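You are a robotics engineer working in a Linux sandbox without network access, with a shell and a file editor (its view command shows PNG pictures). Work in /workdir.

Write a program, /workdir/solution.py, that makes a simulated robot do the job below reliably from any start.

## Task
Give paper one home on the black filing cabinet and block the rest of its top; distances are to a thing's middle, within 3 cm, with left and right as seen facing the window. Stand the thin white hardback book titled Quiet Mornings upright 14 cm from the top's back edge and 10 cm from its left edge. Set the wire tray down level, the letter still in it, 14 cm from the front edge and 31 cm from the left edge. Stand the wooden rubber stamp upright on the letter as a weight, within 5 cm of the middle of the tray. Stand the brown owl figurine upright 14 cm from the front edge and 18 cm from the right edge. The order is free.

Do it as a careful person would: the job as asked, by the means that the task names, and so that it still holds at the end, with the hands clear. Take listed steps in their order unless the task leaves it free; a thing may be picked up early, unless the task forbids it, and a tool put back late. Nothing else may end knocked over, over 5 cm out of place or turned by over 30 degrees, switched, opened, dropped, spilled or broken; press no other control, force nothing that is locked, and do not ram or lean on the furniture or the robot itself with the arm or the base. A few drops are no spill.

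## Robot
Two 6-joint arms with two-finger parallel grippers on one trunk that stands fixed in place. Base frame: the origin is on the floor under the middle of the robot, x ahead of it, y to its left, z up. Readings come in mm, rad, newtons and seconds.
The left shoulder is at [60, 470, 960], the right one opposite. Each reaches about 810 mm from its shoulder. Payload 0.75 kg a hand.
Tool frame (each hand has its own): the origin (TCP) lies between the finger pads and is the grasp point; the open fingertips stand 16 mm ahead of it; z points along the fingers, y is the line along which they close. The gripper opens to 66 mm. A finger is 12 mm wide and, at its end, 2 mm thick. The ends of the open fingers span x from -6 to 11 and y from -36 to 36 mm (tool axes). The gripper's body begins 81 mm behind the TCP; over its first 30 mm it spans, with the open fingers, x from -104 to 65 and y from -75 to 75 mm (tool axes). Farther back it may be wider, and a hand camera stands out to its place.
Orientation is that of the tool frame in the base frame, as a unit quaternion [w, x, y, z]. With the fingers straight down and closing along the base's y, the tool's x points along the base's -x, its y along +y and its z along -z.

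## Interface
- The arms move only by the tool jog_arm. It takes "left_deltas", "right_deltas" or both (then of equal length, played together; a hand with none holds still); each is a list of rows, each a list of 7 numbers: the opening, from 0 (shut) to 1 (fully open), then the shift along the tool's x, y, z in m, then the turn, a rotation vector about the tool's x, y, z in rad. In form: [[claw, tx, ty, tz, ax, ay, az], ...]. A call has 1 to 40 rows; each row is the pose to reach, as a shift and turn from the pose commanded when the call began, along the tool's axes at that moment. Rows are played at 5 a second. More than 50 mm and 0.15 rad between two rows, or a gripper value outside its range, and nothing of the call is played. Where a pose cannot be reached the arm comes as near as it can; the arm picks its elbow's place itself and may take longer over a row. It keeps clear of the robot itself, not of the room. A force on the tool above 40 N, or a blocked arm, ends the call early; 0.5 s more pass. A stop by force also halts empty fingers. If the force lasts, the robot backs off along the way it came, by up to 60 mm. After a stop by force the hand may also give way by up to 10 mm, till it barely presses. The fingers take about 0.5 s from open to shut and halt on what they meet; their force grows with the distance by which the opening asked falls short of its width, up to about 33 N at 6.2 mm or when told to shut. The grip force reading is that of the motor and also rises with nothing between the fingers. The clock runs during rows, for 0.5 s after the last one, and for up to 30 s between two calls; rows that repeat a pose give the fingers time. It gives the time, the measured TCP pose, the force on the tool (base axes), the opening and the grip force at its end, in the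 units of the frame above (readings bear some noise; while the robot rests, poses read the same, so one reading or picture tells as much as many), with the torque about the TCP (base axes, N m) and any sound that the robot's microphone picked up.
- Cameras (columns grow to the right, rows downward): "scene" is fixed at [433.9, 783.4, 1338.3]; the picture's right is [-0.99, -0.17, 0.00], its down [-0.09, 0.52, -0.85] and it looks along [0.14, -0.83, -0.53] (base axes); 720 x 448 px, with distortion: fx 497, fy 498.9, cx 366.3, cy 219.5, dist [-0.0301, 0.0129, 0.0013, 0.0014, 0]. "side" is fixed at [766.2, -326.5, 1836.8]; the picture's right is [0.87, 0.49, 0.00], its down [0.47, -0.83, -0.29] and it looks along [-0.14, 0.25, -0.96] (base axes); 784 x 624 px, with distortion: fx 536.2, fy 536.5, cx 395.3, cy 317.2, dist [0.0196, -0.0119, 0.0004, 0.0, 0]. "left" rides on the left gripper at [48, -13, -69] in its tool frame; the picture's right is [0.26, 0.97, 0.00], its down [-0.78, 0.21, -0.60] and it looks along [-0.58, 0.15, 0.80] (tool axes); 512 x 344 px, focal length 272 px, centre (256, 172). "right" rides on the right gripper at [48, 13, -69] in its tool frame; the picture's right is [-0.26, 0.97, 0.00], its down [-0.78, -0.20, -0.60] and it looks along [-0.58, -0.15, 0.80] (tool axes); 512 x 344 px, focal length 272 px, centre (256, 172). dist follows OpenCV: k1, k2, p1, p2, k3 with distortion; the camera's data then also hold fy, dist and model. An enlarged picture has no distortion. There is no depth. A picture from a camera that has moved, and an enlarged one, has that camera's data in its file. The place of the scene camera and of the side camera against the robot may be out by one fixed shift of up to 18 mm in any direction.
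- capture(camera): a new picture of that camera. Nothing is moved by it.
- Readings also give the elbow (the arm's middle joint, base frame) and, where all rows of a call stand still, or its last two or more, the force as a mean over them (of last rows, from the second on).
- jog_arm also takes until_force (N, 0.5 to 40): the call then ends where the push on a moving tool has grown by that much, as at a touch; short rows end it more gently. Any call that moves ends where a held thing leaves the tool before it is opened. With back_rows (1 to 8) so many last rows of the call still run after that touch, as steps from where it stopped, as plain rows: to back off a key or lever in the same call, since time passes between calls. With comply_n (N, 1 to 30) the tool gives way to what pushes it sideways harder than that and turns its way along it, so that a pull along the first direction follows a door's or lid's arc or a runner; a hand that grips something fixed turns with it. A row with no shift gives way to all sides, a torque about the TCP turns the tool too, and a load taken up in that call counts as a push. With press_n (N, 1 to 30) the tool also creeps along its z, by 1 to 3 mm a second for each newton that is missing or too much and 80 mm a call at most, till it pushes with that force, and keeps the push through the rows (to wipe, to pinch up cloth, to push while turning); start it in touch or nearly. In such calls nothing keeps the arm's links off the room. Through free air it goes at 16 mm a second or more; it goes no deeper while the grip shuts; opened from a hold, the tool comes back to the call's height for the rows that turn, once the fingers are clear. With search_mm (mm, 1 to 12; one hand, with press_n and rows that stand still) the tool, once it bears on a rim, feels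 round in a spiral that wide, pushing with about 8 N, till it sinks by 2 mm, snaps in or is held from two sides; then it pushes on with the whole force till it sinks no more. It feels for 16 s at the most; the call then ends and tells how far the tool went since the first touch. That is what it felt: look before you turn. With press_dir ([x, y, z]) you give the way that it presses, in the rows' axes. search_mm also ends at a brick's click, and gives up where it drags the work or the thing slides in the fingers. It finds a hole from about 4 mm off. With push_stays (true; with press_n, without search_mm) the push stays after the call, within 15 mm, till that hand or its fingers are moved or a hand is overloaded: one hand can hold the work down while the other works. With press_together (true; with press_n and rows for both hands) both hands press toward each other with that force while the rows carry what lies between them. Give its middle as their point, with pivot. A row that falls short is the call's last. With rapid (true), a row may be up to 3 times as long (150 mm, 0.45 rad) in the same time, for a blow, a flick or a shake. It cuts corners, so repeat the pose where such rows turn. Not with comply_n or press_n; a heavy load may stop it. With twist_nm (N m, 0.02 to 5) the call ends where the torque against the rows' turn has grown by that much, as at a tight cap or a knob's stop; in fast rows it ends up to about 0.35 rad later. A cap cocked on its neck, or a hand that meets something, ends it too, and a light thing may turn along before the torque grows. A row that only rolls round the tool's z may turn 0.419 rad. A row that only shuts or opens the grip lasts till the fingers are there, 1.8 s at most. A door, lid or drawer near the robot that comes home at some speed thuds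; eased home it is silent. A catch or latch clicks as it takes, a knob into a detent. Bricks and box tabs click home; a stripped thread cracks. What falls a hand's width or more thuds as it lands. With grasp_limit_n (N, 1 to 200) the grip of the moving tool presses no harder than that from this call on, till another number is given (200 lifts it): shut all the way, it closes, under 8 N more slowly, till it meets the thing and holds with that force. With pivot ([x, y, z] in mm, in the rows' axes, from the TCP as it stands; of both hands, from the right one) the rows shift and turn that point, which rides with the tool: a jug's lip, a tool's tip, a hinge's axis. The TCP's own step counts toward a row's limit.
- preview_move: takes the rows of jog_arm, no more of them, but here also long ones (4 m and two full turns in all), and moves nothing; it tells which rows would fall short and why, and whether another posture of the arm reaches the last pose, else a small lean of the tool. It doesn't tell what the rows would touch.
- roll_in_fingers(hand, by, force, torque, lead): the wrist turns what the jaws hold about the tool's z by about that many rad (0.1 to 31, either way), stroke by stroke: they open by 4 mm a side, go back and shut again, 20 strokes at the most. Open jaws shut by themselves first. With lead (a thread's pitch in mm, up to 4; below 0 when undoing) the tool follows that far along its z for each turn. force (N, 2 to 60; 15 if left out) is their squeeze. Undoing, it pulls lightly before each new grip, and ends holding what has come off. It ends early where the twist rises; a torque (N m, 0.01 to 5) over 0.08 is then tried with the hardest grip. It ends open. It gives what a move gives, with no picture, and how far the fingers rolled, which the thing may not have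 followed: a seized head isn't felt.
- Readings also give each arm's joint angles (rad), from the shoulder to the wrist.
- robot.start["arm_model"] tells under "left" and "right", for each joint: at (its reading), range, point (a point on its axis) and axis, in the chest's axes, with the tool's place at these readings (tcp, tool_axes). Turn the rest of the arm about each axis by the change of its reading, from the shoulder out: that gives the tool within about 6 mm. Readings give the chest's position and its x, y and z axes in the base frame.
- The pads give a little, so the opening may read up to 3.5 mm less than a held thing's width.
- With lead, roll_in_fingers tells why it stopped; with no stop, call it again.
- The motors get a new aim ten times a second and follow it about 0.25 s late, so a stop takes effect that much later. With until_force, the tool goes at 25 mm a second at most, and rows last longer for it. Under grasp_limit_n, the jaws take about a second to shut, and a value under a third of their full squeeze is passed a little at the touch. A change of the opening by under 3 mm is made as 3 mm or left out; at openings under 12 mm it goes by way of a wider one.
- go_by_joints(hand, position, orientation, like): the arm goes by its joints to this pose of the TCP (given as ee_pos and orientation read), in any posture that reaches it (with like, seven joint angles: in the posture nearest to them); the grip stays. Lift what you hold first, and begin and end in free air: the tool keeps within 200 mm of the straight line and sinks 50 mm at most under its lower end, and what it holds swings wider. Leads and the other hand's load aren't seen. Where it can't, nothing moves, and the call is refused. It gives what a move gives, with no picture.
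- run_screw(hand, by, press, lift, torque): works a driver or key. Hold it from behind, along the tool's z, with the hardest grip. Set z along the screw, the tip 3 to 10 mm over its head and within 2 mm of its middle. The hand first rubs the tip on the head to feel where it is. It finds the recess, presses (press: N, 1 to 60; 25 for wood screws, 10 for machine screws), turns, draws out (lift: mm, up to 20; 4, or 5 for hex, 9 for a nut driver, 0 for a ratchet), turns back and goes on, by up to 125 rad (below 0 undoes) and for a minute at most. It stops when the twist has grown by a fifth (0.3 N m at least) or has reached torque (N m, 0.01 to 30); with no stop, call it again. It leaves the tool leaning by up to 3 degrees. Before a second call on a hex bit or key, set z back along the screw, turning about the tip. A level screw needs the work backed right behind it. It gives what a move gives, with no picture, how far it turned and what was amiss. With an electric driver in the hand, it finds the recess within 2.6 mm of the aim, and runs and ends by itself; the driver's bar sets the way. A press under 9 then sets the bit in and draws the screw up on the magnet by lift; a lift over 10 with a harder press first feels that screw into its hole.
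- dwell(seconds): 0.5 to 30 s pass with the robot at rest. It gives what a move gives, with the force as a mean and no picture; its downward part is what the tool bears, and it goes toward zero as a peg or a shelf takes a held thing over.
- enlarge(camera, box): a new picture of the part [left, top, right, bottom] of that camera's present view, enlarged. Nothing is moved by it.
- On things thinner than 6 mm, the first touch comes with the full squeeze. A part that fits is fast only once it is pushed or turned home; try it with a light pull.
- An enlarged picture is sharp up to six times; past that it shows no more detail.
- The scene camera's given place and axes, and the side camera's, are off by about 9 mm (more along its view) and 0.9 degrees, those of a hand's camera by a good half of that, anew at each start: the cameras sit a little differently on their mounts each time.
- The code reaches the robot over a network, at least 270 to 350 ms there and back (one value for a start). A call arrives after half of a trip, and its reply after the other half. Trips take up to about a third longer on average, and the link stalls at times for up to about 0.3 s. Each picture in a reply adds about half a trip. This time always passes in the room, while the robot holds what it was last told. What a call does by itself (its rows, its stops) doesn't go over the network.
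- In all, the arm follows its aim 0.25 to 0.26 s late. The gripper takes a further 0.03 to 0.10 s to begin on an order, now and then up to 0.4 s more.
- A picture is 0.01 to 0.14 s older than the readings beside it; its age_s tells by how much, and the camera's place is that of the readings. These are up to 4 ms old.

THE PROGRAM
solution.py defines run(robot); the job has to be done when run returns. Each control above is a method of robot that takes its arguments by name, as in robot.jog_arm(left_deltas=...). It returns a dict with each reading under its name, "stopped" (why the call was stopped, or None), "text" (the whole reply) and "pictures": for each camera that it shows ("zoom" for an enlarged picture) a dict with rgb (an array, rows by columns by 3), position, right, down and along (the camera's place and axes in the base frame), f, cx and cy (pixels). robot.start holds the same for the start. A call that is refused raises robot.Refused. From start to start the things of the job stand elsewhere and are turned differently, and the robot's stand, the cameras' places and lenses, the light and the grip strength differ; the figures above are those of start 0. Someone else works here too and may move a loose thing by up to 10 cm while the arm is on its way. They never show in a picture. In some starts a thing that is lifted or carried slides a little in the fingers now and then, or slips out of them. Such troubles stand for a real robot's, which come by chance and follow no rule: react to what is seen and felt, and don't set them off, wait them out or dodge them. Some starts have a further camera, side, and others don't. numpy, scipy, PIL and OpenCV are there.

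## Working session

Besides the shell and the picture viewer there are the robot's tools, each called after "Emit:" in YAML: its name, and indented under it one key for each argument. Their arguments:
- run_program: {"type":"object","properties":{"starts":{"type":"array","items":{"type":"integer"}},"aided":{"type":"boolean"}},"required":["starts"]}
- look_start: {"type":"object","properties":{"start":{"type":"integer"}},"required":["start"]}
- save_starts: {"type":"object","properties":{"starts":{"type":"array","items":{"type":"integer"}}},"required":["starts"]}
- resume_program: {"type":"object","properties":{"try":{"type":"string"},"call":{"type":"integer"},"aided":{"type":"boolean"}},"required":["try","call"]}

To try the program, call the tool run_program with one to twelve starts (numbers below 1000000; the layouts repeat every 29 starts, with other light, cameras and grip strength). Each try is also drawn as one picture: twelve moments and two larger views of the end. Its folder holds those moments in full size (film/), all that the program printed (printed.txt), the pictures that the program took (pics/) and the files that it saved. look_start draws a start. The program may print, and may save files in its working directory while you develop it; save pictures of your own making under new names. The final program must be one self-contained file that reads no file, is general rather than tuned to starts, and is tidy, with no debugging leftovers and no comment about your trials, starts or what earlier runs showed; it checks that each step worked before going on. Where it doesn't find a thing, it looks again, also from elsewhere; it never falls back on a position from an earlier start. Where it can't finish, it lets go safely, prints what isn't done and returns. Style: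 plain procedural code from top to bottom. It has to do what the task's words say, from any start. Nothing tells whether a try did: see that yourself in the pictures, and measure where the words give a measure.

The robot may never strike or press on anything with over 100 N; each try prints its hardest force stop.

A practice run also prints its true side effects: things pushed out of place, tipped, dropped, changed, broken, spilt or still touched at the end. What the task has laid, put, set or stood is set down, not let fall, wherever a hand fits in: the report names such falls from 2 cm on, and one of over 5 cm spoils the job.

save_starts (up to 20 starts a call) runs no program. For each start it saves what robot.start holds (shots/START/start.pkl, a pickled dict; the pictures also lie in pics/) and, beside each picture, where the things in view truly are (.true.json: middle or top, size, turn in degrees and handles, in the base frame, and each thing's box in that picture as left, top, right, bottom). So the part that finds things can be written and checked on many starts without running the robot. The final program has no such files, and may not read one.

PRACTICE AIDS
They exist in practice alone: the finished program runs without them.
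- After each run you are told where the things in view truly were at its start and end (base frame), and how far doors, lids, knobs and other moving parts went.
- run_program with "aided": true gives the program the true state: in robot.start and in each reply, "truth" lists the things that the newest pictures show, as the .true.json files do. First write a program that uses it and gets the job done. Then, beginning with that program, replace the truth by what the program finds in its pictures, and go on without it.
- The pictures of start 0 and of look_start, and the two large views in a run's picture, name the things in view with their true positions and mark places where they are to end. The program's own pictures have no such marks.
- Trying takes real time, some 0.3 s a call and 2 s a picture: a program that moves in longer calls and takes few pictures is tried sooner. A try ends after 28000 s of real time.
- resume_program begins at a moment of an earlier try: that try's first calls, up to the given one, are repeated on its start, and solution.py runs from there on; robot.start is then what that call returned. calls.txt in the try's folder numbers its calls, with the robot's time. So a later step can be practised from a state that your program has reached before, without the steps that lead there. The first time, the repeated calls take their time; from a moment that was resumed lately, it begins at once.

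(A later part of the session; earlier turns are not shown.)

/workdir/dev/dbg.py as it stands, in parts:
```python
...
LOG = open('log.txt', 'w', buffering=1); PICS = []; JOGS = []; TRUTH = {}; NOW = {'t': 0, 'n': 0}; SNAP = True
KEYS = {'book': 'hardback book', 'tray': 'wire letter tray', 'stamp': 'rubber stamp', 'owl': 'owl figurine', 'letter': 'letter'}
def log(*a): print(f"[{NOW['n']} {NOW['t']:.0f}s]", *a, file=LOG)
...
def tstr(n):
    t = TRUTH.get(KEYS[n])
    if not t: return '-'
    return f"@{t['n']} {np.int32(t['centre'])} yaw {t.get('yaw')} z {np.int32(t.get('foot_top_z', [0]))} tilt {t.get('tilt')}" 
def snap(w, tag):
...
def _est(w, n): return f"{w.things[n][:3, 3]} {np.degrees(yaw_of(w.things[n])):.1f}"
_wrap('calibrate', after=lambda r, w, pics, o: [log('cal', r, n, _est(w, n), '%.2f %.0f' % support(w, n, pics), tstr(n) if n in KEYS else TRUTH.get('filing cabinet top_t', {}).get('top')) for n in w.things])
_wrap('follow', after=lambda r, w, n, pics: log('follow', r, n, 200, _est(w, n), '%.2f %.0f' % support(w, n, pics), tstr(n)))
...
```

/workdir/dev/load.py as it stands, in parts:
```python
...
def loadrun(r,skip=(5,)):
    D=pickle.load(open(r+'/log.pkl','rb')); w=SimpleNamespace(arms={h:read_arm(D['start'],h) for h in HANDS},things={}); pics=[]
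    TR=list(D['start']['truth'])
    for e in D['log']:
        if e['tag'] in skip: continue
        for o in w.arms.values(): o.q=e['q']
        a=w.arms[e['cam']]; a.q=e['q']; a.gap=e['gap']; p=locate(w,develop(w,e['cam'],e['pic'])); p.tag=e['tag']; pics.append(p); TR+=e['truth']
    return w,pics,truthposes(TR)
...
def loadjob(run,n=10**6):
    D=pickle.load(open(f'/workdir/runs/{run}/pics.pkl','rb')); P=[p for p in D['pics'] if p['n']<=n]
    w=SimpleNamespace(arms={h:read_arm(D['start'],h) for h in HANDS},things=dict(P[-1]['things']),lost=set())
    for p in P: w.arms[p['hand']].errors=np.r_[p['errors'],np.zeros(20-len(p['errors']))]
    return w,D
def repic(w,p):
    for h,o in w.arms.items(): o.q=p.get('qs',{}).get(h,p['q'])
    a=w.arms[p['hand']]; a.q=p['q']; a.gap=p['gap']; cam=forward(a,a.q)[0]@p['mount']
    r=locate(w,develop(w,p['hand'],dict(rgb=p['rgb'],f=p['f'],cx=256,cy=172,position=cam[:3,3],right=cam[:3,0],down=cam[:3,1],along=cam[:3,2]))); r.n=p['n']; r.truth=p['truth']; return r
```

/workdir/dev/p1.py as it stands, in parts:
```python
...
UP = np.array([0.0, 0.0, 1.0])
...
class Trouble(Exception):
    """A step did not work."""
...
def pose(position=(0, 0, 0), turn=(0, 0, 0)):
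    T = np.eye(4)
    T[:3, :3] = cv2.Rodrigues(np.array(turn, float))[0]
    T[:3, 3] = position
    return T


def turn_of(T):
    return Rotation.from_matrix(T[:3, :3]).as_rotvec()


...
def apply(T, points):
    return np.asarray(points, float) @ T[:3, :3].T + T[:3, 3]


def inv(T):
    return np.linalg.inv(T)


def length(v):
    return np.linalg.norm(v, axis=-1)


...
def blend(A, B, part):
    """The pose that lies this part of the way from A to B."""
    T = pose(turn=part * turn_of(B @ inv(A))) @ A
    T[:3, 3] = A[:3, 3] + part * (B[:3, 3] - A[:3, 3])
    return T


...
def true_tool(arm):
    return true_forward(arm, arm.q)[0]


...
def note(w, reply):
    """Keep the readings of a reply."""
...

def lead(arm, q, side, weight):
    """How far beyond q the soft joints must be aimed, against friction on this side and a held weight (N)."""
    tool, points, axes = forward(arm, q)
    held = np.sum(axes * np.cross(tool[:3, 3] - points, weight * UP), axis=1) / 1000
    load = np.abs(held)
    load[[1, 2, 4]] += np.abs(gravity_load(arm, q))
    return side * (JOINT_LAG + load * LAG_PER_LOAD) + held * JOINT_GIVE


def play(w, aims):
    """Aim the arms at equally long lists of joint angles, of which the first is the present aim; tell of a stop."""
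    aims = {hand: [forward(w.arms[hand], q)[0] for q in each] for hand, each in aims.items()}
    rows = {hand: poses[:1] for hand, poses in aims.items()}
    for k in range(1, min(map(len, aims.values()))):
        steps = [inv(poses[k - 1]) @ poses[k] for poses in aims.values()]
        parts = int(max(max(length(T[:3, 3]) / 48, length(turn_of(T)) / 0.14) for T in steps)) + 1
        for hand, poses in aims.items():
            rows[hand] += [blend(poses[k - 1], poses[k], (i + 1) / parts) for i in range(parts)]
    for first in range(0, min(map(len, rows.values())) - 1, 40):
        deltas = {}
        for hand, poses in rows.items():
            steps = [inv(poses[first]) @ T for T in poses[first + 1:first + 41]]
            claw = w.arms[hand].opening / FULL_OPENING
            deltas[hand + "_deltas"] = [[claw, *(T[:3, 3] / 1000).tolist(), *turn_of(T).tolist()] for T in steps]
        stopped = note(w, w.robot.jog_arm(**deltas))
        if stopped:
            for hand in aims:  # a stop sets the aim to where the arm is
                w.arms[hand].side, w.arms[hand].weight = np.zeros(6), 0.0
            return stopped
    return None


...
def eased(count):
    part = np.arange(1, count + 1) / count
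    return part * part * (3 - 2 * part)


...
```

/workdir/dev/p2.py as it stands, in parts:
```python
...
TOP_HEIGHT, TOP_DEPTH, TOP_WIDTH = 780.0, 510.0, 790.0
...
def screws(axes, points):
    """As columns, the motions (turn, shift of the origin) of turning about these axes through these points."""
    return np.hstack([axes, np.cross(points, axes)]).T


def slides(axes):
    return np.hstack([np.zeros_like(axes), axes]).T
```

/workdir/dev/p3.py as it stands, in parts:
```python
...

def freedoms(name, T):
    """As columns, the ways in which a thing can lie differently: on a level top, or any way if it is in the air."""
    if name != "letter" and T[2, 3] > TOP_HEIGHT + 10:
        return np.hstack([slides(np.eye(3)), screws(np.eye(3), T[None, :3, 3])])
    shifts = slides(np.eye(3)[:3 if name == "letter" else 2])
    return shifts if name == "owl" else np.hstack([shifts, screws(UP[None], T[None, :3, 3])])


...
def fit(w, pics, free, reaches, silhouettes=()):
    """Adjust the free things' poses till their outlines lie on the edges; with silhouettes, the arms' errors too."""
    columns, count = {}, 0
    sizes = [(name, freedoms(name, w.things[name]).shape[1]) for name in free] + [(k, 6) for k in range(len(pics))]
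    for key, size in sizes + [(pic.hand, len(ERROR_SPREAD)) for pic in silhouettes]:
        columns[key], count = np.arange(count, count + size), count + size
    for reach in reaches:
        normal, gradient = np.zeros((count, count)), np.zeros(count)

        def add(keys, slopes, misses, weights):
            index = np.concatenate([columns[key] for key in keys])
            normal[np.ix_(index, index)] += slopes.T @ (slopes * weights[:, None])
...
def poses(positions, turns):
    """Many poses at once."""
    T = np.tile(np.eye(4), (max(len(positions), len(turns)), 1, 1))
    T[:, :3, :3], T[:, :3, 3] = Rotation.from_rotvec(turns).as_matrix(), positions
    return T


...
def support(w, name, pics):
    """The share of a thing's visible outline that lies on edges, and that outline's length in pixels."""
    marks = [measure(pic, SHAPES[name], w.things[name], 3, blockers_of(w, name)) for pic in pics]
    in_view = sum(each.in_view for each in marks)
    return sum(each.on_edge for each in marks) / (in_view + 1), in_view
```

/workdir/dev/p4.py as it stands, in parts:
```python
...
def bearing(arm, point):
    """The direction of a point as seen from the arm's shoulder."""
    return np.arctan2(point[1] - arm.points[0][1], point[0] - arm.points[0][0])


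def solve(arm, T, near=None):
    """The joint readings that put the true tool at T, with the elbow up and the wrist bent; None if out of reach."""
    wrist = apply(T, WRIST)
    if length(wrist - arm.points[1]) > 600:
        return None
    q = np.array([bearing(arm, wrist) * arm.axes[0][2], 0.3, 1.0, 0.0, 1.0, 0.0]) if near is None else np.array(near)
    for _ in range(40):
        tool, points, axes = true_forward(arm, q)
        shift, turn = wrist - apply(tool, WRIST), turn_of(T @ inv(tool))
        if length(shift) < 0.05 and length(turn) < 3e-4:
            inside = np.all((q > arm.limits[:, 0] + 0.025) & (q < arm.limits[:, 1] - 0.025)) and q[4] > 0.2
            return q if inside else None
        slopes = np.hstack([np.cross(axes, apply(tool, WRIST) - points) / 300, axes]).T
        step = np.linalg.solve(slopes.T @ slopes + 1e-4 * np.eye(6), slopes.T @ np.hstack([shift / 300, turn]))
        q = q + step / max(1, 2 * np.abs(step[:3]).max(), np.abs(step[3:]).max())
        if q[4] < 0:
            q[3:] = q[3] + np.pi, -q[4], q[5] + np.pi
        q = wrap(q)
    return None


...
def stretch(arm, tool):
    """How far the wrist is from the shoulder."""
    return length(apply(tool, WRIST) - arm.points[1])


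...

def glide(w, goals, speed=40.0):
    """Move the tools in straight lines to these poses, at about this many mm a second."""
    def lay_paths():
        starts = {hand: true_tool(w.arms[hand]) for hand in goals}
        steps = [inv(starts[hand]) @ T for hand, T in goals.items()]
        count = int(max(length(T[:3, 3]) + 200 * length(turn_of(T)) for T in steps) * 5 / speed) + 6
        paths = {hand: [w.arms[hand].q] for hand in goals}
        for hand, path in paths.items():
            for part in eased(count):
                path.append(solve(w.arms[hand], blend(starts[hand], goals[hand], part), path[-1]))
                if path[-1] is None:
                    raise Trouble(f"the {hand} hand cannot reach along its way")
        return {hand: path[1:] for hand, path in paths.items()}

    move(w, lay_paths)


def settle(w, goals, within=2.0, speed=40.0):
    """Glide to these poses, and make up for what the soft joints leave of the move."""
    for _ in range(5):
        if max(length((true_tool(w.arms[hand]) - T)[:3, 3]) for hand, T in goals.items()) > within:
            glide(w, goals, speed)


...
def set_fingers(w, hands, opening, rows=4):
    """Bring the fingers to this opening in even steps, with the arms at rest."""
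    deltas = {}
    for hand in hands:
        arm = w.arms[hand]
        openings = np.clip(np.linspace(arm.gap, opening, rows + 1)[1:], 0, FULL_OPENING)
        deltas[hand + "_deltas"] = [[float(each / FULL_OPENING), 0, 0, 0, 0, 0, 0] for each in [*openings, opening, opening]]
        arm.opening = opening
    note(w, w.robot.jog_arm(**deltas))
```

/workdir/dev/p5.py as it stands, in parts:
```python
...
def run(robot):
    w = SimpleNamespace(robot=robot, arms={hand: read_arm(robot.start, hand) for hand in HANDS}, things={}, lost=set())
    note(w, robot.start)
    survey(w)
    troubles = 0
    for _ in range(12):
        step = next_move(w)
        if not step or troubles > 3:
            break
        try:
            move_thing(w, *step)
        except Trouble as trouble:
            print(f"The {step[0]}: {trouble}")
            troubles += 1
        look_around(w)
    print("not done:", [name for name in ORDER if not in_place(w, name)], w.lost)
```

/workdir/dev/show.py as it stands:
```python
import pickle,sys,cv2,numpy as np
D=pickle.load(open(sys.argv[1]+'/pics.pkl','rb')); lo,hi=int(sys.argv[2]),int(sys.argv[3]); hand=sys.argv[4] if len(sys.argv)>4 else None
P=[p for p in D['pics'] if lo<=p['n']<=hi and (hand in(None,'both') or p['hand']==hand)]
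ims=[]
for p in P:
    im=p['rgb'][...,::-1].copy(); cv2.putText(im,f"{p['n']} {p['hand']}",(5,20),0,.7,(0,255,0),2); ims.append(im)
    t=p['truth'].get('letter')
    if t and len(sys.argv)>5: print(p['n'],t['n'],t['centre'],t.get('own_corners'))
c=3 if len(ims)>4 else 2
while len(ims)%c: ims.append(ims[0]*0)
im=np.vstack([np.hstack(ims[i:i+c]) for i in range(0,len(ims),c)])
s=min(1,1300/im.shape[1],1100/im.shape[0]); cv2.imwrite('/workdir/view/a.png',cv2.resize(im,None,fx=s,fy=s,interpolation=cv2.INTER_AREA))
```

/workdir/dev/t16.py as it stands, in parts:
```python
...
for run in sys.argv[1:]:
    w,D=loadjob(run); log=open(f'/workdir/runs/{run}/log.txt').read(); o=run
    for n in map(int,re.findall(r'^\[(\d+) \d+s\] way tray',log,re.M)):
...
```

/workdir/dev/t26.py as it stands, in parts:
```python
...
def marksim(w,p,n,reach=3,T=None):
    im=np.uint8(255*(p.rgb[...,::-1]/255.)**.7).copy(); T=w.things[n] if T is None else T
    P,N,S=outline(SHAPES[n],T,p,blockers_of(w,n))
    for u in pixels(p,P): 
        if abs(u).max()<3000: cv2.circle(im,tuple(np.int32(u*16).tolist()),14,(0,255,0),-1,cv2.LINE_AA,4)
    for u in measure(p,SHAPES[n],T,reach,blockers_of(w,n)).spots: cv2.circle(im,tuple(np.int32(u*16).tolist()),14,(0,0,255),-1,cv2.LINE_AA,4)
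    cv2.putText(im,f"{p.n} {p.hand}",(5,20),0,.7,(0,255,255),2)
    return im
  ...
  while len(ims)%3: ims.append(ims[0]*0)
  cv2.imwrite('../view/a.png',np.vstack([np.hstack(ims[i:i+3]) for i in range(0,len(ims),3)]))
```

```bash
cd /workdir/dev; mkdir -p old4; cp p1.py p2.py p3.py p4.py p5.py dbg.py old4/
python3 - <<'E'
import re
def sub(f,a,b,n=1):
    s=open(f).read(); assert s.count(a)>=1,(f,a); 
    if n==1: assert s.count(a)==1,(f,a,s.count(a))
    open(f,'w').write(s.replace(a,b))
# --- p1: a refusal is a trouble
sub('p1.py','''def lead(arm, q, side, weight):''','''def jog(w, deltas):
    """Play these rows; tell of a stop."""
    try:
        return note(w, w.robot.jog_arm(**deltas))
    except w.robot.Refused as refusal:
        raise Trouble(f"a move was refused: {refusal}") from refusal


def lead(arm, q, side, weight):''')
sub('p1.py','stopped = note(w, w.robot.jog_arm(**deltas))','stopped = jog(w, deltas)')
sub('p4.py','    note(w, w.robot.jog_arm(**deltas))','    jog(w, deltas)')
# --- p3: freedoms by w.held
sub('p3.py','''def freedoms(name, T):
    """As columns, the ways in which a thing can lie differently: on a level top, or any way if it is in the air."""
    if name != "letter" and T[2, 3] > TOP_HEIGHT + 10:
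        return np.hstack([slides(np.eye(3)), screws(np.eye(3), T[None, :3, 3])])
    shifts = slides(np.eye(3)[:3 if name == "letter" else 2])
    return shifts if name == "owl" else np.hstack([shifts, screws(UP[None], T[None, :3, 3])])
''','''def freedoms(w, name):
    """As columns, the ways in which a thing can lie differently: any way in the fingers, else on a level top."""
    foot = w.things[name][None, :3, 3]
    if name == w.held:
        return np.hstack([slides(np.eye(3)), screws(np.eye(3), foot)])
    shifts = slides(np.eye(3)[:3 if name == "letter" else 2])
    return shifts if name == "owl" else np.hstack([shifts, screws(UP[None], foot)])
''')
sub('p3.py','freedoms(name, w.things[name])','freedoms(w, name)',0)
sub('p3.py','freedoms(name, T)','freedoms(w, name)',0)
# --- p4: limits, spare_shoulder
sub('p4.py','''            inside = np.all((q > arm.limits[:, 0] + 0.025) & (q < arm.limits[:, 1] - 0.025)) and q[4] > 0.2
            return q if inside else None
''','''            return q if leeway(arm, q) > 0.003 and q[4] > 0.08 else None
''')
sub('p4.py','''def solve(arm, T, near=None):''','''def leeway(arm, q):
    """How far the joints are from the ends of their ranges."""
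    return min(np.min(q - arm.limits[:, 0]), np.min(arm.limits[:, 1] - q))


def solve(arm, T, near=None):''')
sub('p4.py','''def glide(w, goals, speed=40.0):
    """Move the tools in straight lines to these poses, at about this many mm a second."""
    def lay_paths():
        starts = {hand: true_tool(w.arms[hand]) for hand in goals}
        steps = [inv(starts[hand]) @ T for hand, T in goals.items()]
        count = int(max(length(T[:3, 3]) + 200 * length(turn_of(T)) for T in steps) * 5 / speed) + 6
        paths = {hand: [w.arms[hand].q] for hand in goals}
        for hand, path in paths.items():
            for part in eased(count):
                path.append(solve(w.arms[hand], blend(starts[hand], goals[hand], part), path[-1]))
''','''def spare_shoulder(arm, T):
    """The pose T, shifted a little outward if a stretched arm then lifts by its elbow alone: under a load, the
    friction of a rising shoulder reads as a push."""
    heading = bearing(arm, T[:3, 3])
    for shift in range(15) if stretch(arm, T) > 480 else ():
        shifted = pose((shift * np.cos(heading), shift * np.sin(heading), 0)) @ T
        q = solve(arm, shifted, arm.q)
        if q is not None and q[1] > arm.q[1] - 0.001:
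            return shifted
    return T


def glide(w, goals):
    """Move the tools slowly and in straight lines to these poses."""
    def lay_paths():
        starts = {hand: true_tool(w.arms[hand]) for hand in goals}
        ends = {hand: spare_shoulder(w.arms[hand], T) if w.held in ("book", "owl") else T for hand, T in goals.items()}
        steps = [inv(starts[hand]) @ T for hand, T in ends.items()]
        count = int(max(length(T[:3, 3]) + 200 * length(turn_of(T)) for T in steps) / 8) + 6
        paths = {hand: [w.arms[hand].q] for hand in goals}
        for hand, path in paths.items():
            for part in eased(count):
                path.append(solve(w.arms[hand], blend(starts[hand], ends[hand], part), path[-1]))
''')
sub('p4.py','def settle(w, goals, within=2.0, speed=40.0):','def settle(w, goals, within):')
sub('p4.py','glide(w, goals, speed)','glide(w, goals)')
sub('load.py','things={}); pics','things={},held=None); pics')
sub('load.py','lost=set())','lost=set(),held=None)')
sub('resume.py','lost=set())','lost=set(), held=None)')
sub('t9.py','lost=set())','lost=set(),held=None)')
E
cat > t41.py <<'E'
# in-air fit of tray / book on logged 'way' pictures
from t26 import *
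name=sys.argv[1]; key={'tray':'wire letter tray','book':'hardback book'}[name]; ims=[]
for run in sys.argv[2:]:
    ns=[int(l[1:].split()[0]) for l in open(f'/workdir/runs/{run}/log.txt') if f'way {name}' in l]
    for n in ns:
        w,D=loadjob(run,n); p=repic(w,[p for p in D['pics'] if p['n']==n][-1]); t=p.truth[key]
        if t['n']!=n: print(run,n,'unseen'); continue
        h=39 if name=='tray' else 123
        off=w.things['cabinet'][:3,3]-p.truth['filing cabinet top_t']['top']; off[2]=0
        T=pose(np.array(t['centre'])+off-[0,0,h]+([0,0,0] if name=='tray' else [0,0,14]),np.radians(t['yaw']+90)*UP)
        if name=='tray': w.things['letter']=T@pose(4.5*UP)
        w.things[name]=T; w.held=name; p.doubt=2.5 if name=='tray' else 1
        fit(w,[p],[name],(16,12,8,6,4,3,2)); F=w.things[name]
        print(run,n,'%.2f %.0f'%support(w,name,[p]),(apply(F,h*UP)-off-t['centre']).round(1),(np.degrees(turn_of(F@inv(T)))).round(1),'true tilt',t['tilt'],t['foot_top_z']); ims.append(marksim(w,p,name))
ims=ims[1::max(1,len(ims)//6)][:6]
while len(ims)%3: ims.append(ims[0]*0)
cv2.imwrite('../view/a.png',np.vstack([np.hstack(ims[i:i+3]) for i in range(0,len(ims),3)]))
E
python3 t41.py book 017_start0 017_start12 017_start16; python3 t41.py tray 017_start0 017_start12 017_start3 017_start13 017_start16
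```

```text
017_start0 111 0.97 275 [ 6.3 11.7 -9.5] [-0.6  0.7  0.1] true tilt 1 [784.0, 1031.0]
017_start0 115 0.95 280 [ 4.6  9.  -6.7] [-0.9  1.  -0.4] true tilt 0 [791.0, 1037.0]
017_start0 117 0.92 262 [-0.1  1.6  1.2] [-0.4  0.5 -0.5] true tilt 1 [791.0, 1038.0]
017_start0 161 0.91 256 [0.2 1.8 0.7] [ 0.2  0.2 -1.3] true tilt 1 [780.0, 1027.0]
017_start0 163 0.92 256 [-0.1  2.7  0.8] [ 0.5  0.7 -1.4] true tilt 1 [780.0, 1029.0]
017_start0 171 0.95 257 [ 3.6  8.5 -5.3] [-0.4  0.3 -0.7] true tilt 0 [789.0, 1035.0]
017_start0 173 0.93 259 [ 2.9  6.7 -3.3] [-0.8 -0.4 -1.2] true tilt 1 [795.0, 1042.0]
017_start0 177 0.90 254 [ 2.2  7.  -3.6] [-0.8 -0.1 -1.3] true tilt 0 [794.0, 1041.0]
017_start0 179 0.90 244 [ 0.6  5.2 -2. ] [-0.  -0.8 -1.6] true tilt 1 [796.0, 1043.0]
017_start0 181 0.89 223 [ 0.9  3.9 -1.2] [ 0.  -0.5 -0.4] true tilt 0 [795.0, 1041.0]
017_start0 183 0.94 205 [ 2.6  6.8 -2.1] [-0.9  0.3 -0.3] true tilt 0 [791.0, 1037.0]
017_start12 71 0.97 286 [ 4.8  5.6 -5.7] [-0.1  1.8 -1.3] true tilt 2 [781.0, 1032.0]
017_start12 85 0.95 292 [ 3.3  2.7 -3.5] [-0.5  1.2 -0.5] true tilt 1 [786.0, 1036.0]
017_start12 87 0.91 293 [ 3.3  2.7 -5.1] [ 0.2  0.9 -0.1] true tilt 1 [792.0, 1041.0]
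017_start12 91 0.95 275 [1.9 0.6 0.3] [-0.3  1.2 -0.5] true tilt 1 [794.0, 1043.0]
017_start12 93 0.85 277 [-0.9 -6.6  6.5] [-0.7 -0.1 -0.4] true tilt 1 [800.0, 1048.0]
017_start12 95 0.91 258 [ 2.3  3.3 -1.9] [-1.3  1.5 -1.5] true tilt 1 [792.0, 1042.0]
017_start12 97 0.94 222 [ 1.4 -1.6  2.3] [ 0.1  1.2 -0.7] true tilt 2 [785.0, 1036.0]
017_start12 99 0.91 211 [ 0.5 -2.8  0.4] [ 0.6 -0.4 -1.6] true tilt 1 [796.0, 1045.0]
017_start12 103 0.89 188 [ 0.8 -1.7 -1.4] [ 0.4 -0.7 -1. ] true tilt 1 [801.0, 1049.0]
017_start16 36 0.95 256 [-0.1  2.8 -0.5] [-0.1  0.7  0.3] true tilt 1 [781.0, 1029.0]
017_start16 40 0.85 265 [ 3.8  5.3 -2.5] [-1.2  2.8  1.7] true tilt 1 [790.0, 1037.0]
017_start16 44 0.93 262 [0.2 1.8 1. ] [-1.1  0.4  1. ] true tilt 1 [797.0, 1044.0]
017_start16 54 0.96 252 [ 2.  10.  -4.8] [-1.3  0.7  0.2] true tilt 0 [788.0, 1035.0]
017_start16 56 0.96 245 [  7.4  20.  -12.3] [-3.2  1.8  1.5] true tilt 0 [788.0, 1035.0]
017_start16 60 0.94 255 [ 0.7  6.5 -3.6] [-0.7  0.1 -1. ] true tilt 0 [792.0, 1039.0]
017_start16 62 0.91 227 [-1.8  2.8 -1.9] [ 0.8 -1.1 -0.5] true tilt 1 [796.0, 1044.0]
017_start16 64 0.91 211 [-1.8  3.1 -2.2] [ 0.7 -0.8 -0.6] true tilt 0 [798.0, 1045.0]
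017_start16 66 0.95 197 [-0.8  5.1 -2.5] [ 0.  -1.  -0.7] true tilt 1 [798.0, 1046.0]
017_start0 218 0.82 440 [-12.8   1.3   5.5] [ 0.6 -0.9  0.3] true tilt 0 [795.0, 875.0]
017_start0 220 0.83 468 [9.4 0.3 2.8] [ 0.   2.7 -0.3] true tilt 2 [784.0, 873.0]
017_start0 222 0.80 478 [8.9 0.3 4.8] [-0.1  3.1 -0.2] true tilt 3 [790.0, 885.0]
017_start0 224 0.93 244 [ 6.6 -4.2 -8.9] [-1.7 -2.8 -2.1] true tilt 2 [789.0, 880.0]
017_start0 226 0.99 128 [ 1.3 -3.  -2.8] [ 5.2 -0.2  0.3] true tilt 1 [794.0, 879.0]
017_start12 137 0.87 387 [13.8  1.2  1.4] [ 0.4  3.6 -0.2] true tilt 0 [795.0, 875.0]
017_start12 139 0.94 290 [-3.4  0.1  6. ] [0.4 6.  0.2] true tilt 5 [783.0, 884.0]
017_start12 141 0.88 207 [ 2.5  0.2 -1.6] [ 1.3  5.9 -0.2] true tilt 7 [779.0, 892.0]
017_start12 143 0.82 232 [ 5.1 -0.7  4.2] [ 1.8 -0.5  1.9] true tilt 7 [779.0, 886.0]
017_start3 119 0.81 296 [-7.3  1.5 12.9] [0.1 2.7 0.1] true tilt 0 [796.0, 877.0]
017_start3 121 0.83 240 [-12.8   0.6 -11.4] [-1.6 -9.2 -0.9] true tilt 0 [791.0, 873.0]
017_start3 123 0.86 175 [ 2.5 -1.4  2.1] [-1.1  0.8  2.7] true tilt 3 [785.0, 879.0]
017_start3 125 0.93 128 [-3.2  0.5 -0. ] [-0.3 -4.7  0. ] true tilt 5 [781.0, 884.0]
017_start13 136 0.65 581 [-4.9  1.3  1. ] [ 0.6 -0.9  0.4] true tilt 1 [795.0, 879.0]
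017_start13 138 0.87 499 [-6.6 -1.2  0.7] [ 1.  -2.3  1. ] true tilt 5 [780.0, 883.0]
017_start13 140 0.87 389 [ 33.4  -3.4 -27.5] [-0.3 -3.4 -0.3] true tilt 4 [785.0, 884.0]
017_start13 142 0.85 263 [ 13.4   5.  -28.4] [-0.3 -7.7 -0.2] true tilt 2 [786.0, 882.0]
017_start16 100 0.89 610 [ 4.7 -5.  -4.1] [ 1.2 -0.8  1.3] true tilt 0 [795.0, 877.0]
017_start16 102 0.84 456 [-1.8  2.2 10.5] [0.4 3.2 0.1] true tilt 1 [792.0, 874.0]
017_start16 104 0.89 288 [-7.7  1.   7.2] [1.2 0.  1. ] true tilt 3 [787.0, 883.0]
017_start16 106 0.88 203 [-5.5 -0.7  4.9] [1.5 5.4 0.9] true tilt 4 [784.0, 882.0]
```

```bash
cd /workdir/dev; for r in 014_start0 014_start12 014_start13 014_start3 016_start0 016_start12 016_start13 016_start3 017_start0 017_start12 017_start13 017_start16 017_start3; do echo -n "$r: "; grep -E " (shut|way|down|off|rest) tray" ../runs/$r/log.txt | grep -oE "gap [0-9.]+" | sed 's/gap //' | tr '\n' ' '; echo; done; python3 show.py ../runs/017_start13 128 146
```

```text
014_start0: 
014_start12: 0.7 1.5 0.7 1.5 0.0 1.4 0.0 1.4 66.0 65.8 0.5 1.0 0.5 1.0 0.5 1.0 0.5 1.0 0.3 0.9 0.3 0.9 65.6 65.5 
014_start13: 1.7 3.2 1.7 3.2 1.1 3.2 1.1 3.2 1.1 3.2 65.7 65.7 
014_start3: 1.9 1.4 1.6 1.4 1.4 1.1 1.4 1.1 1.4 1.1 1.4 1.1 65.6 65.9 
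016_start0: 3.2 3.2 3.2 3.2 3.2 1.3 3.2 1.3 3.2 1.1 3.2 0.0 3.2 0.0 66.1 66.1 
016_start12: 3.2 3.2 3.2 3.2 3.2 3.2 3.2 3.2 0.5 3.2 0.3 3.2 65.5 66.0 
016_start13: 3.2 1.3 3.2 1.3 3.2 1.1 3.2 1.1 3.2 0.9 3.2 0.9 3.2 0.9 65.5 65.7 
016_start3: 3.5 3.5 3.5 3.5 3.5 3.5 3.5 3.5 3.5 3.5 0.0 0.0 65.9 65.9 
017_start0: 3.2 1.6 3.2 1.4 3.2 1.4 3.2 1.4 3.2 1.4 3.2 1.3 0.4 0.2 
017_start12: 3.2 3.2 3.2 3.2 3.2 3.2 3.2 3.2 3.2 3.2 3.2 3.2 
017_start13: 3.2 3.2 3.2 3.2 3.2 3.2 1.5 3.2 1.3 3.2 0.8 3.2 
017_start16: 1.5 3.3 1.5 3.3 1.5 3.3 1.2 3.3 1.2 3.3 0.6 3.3 
017_start3: 3.5 3.5 3.5 3.5 3.5 3.5 3.5 3.5 3.5 3.5 0.5 0.5 
```

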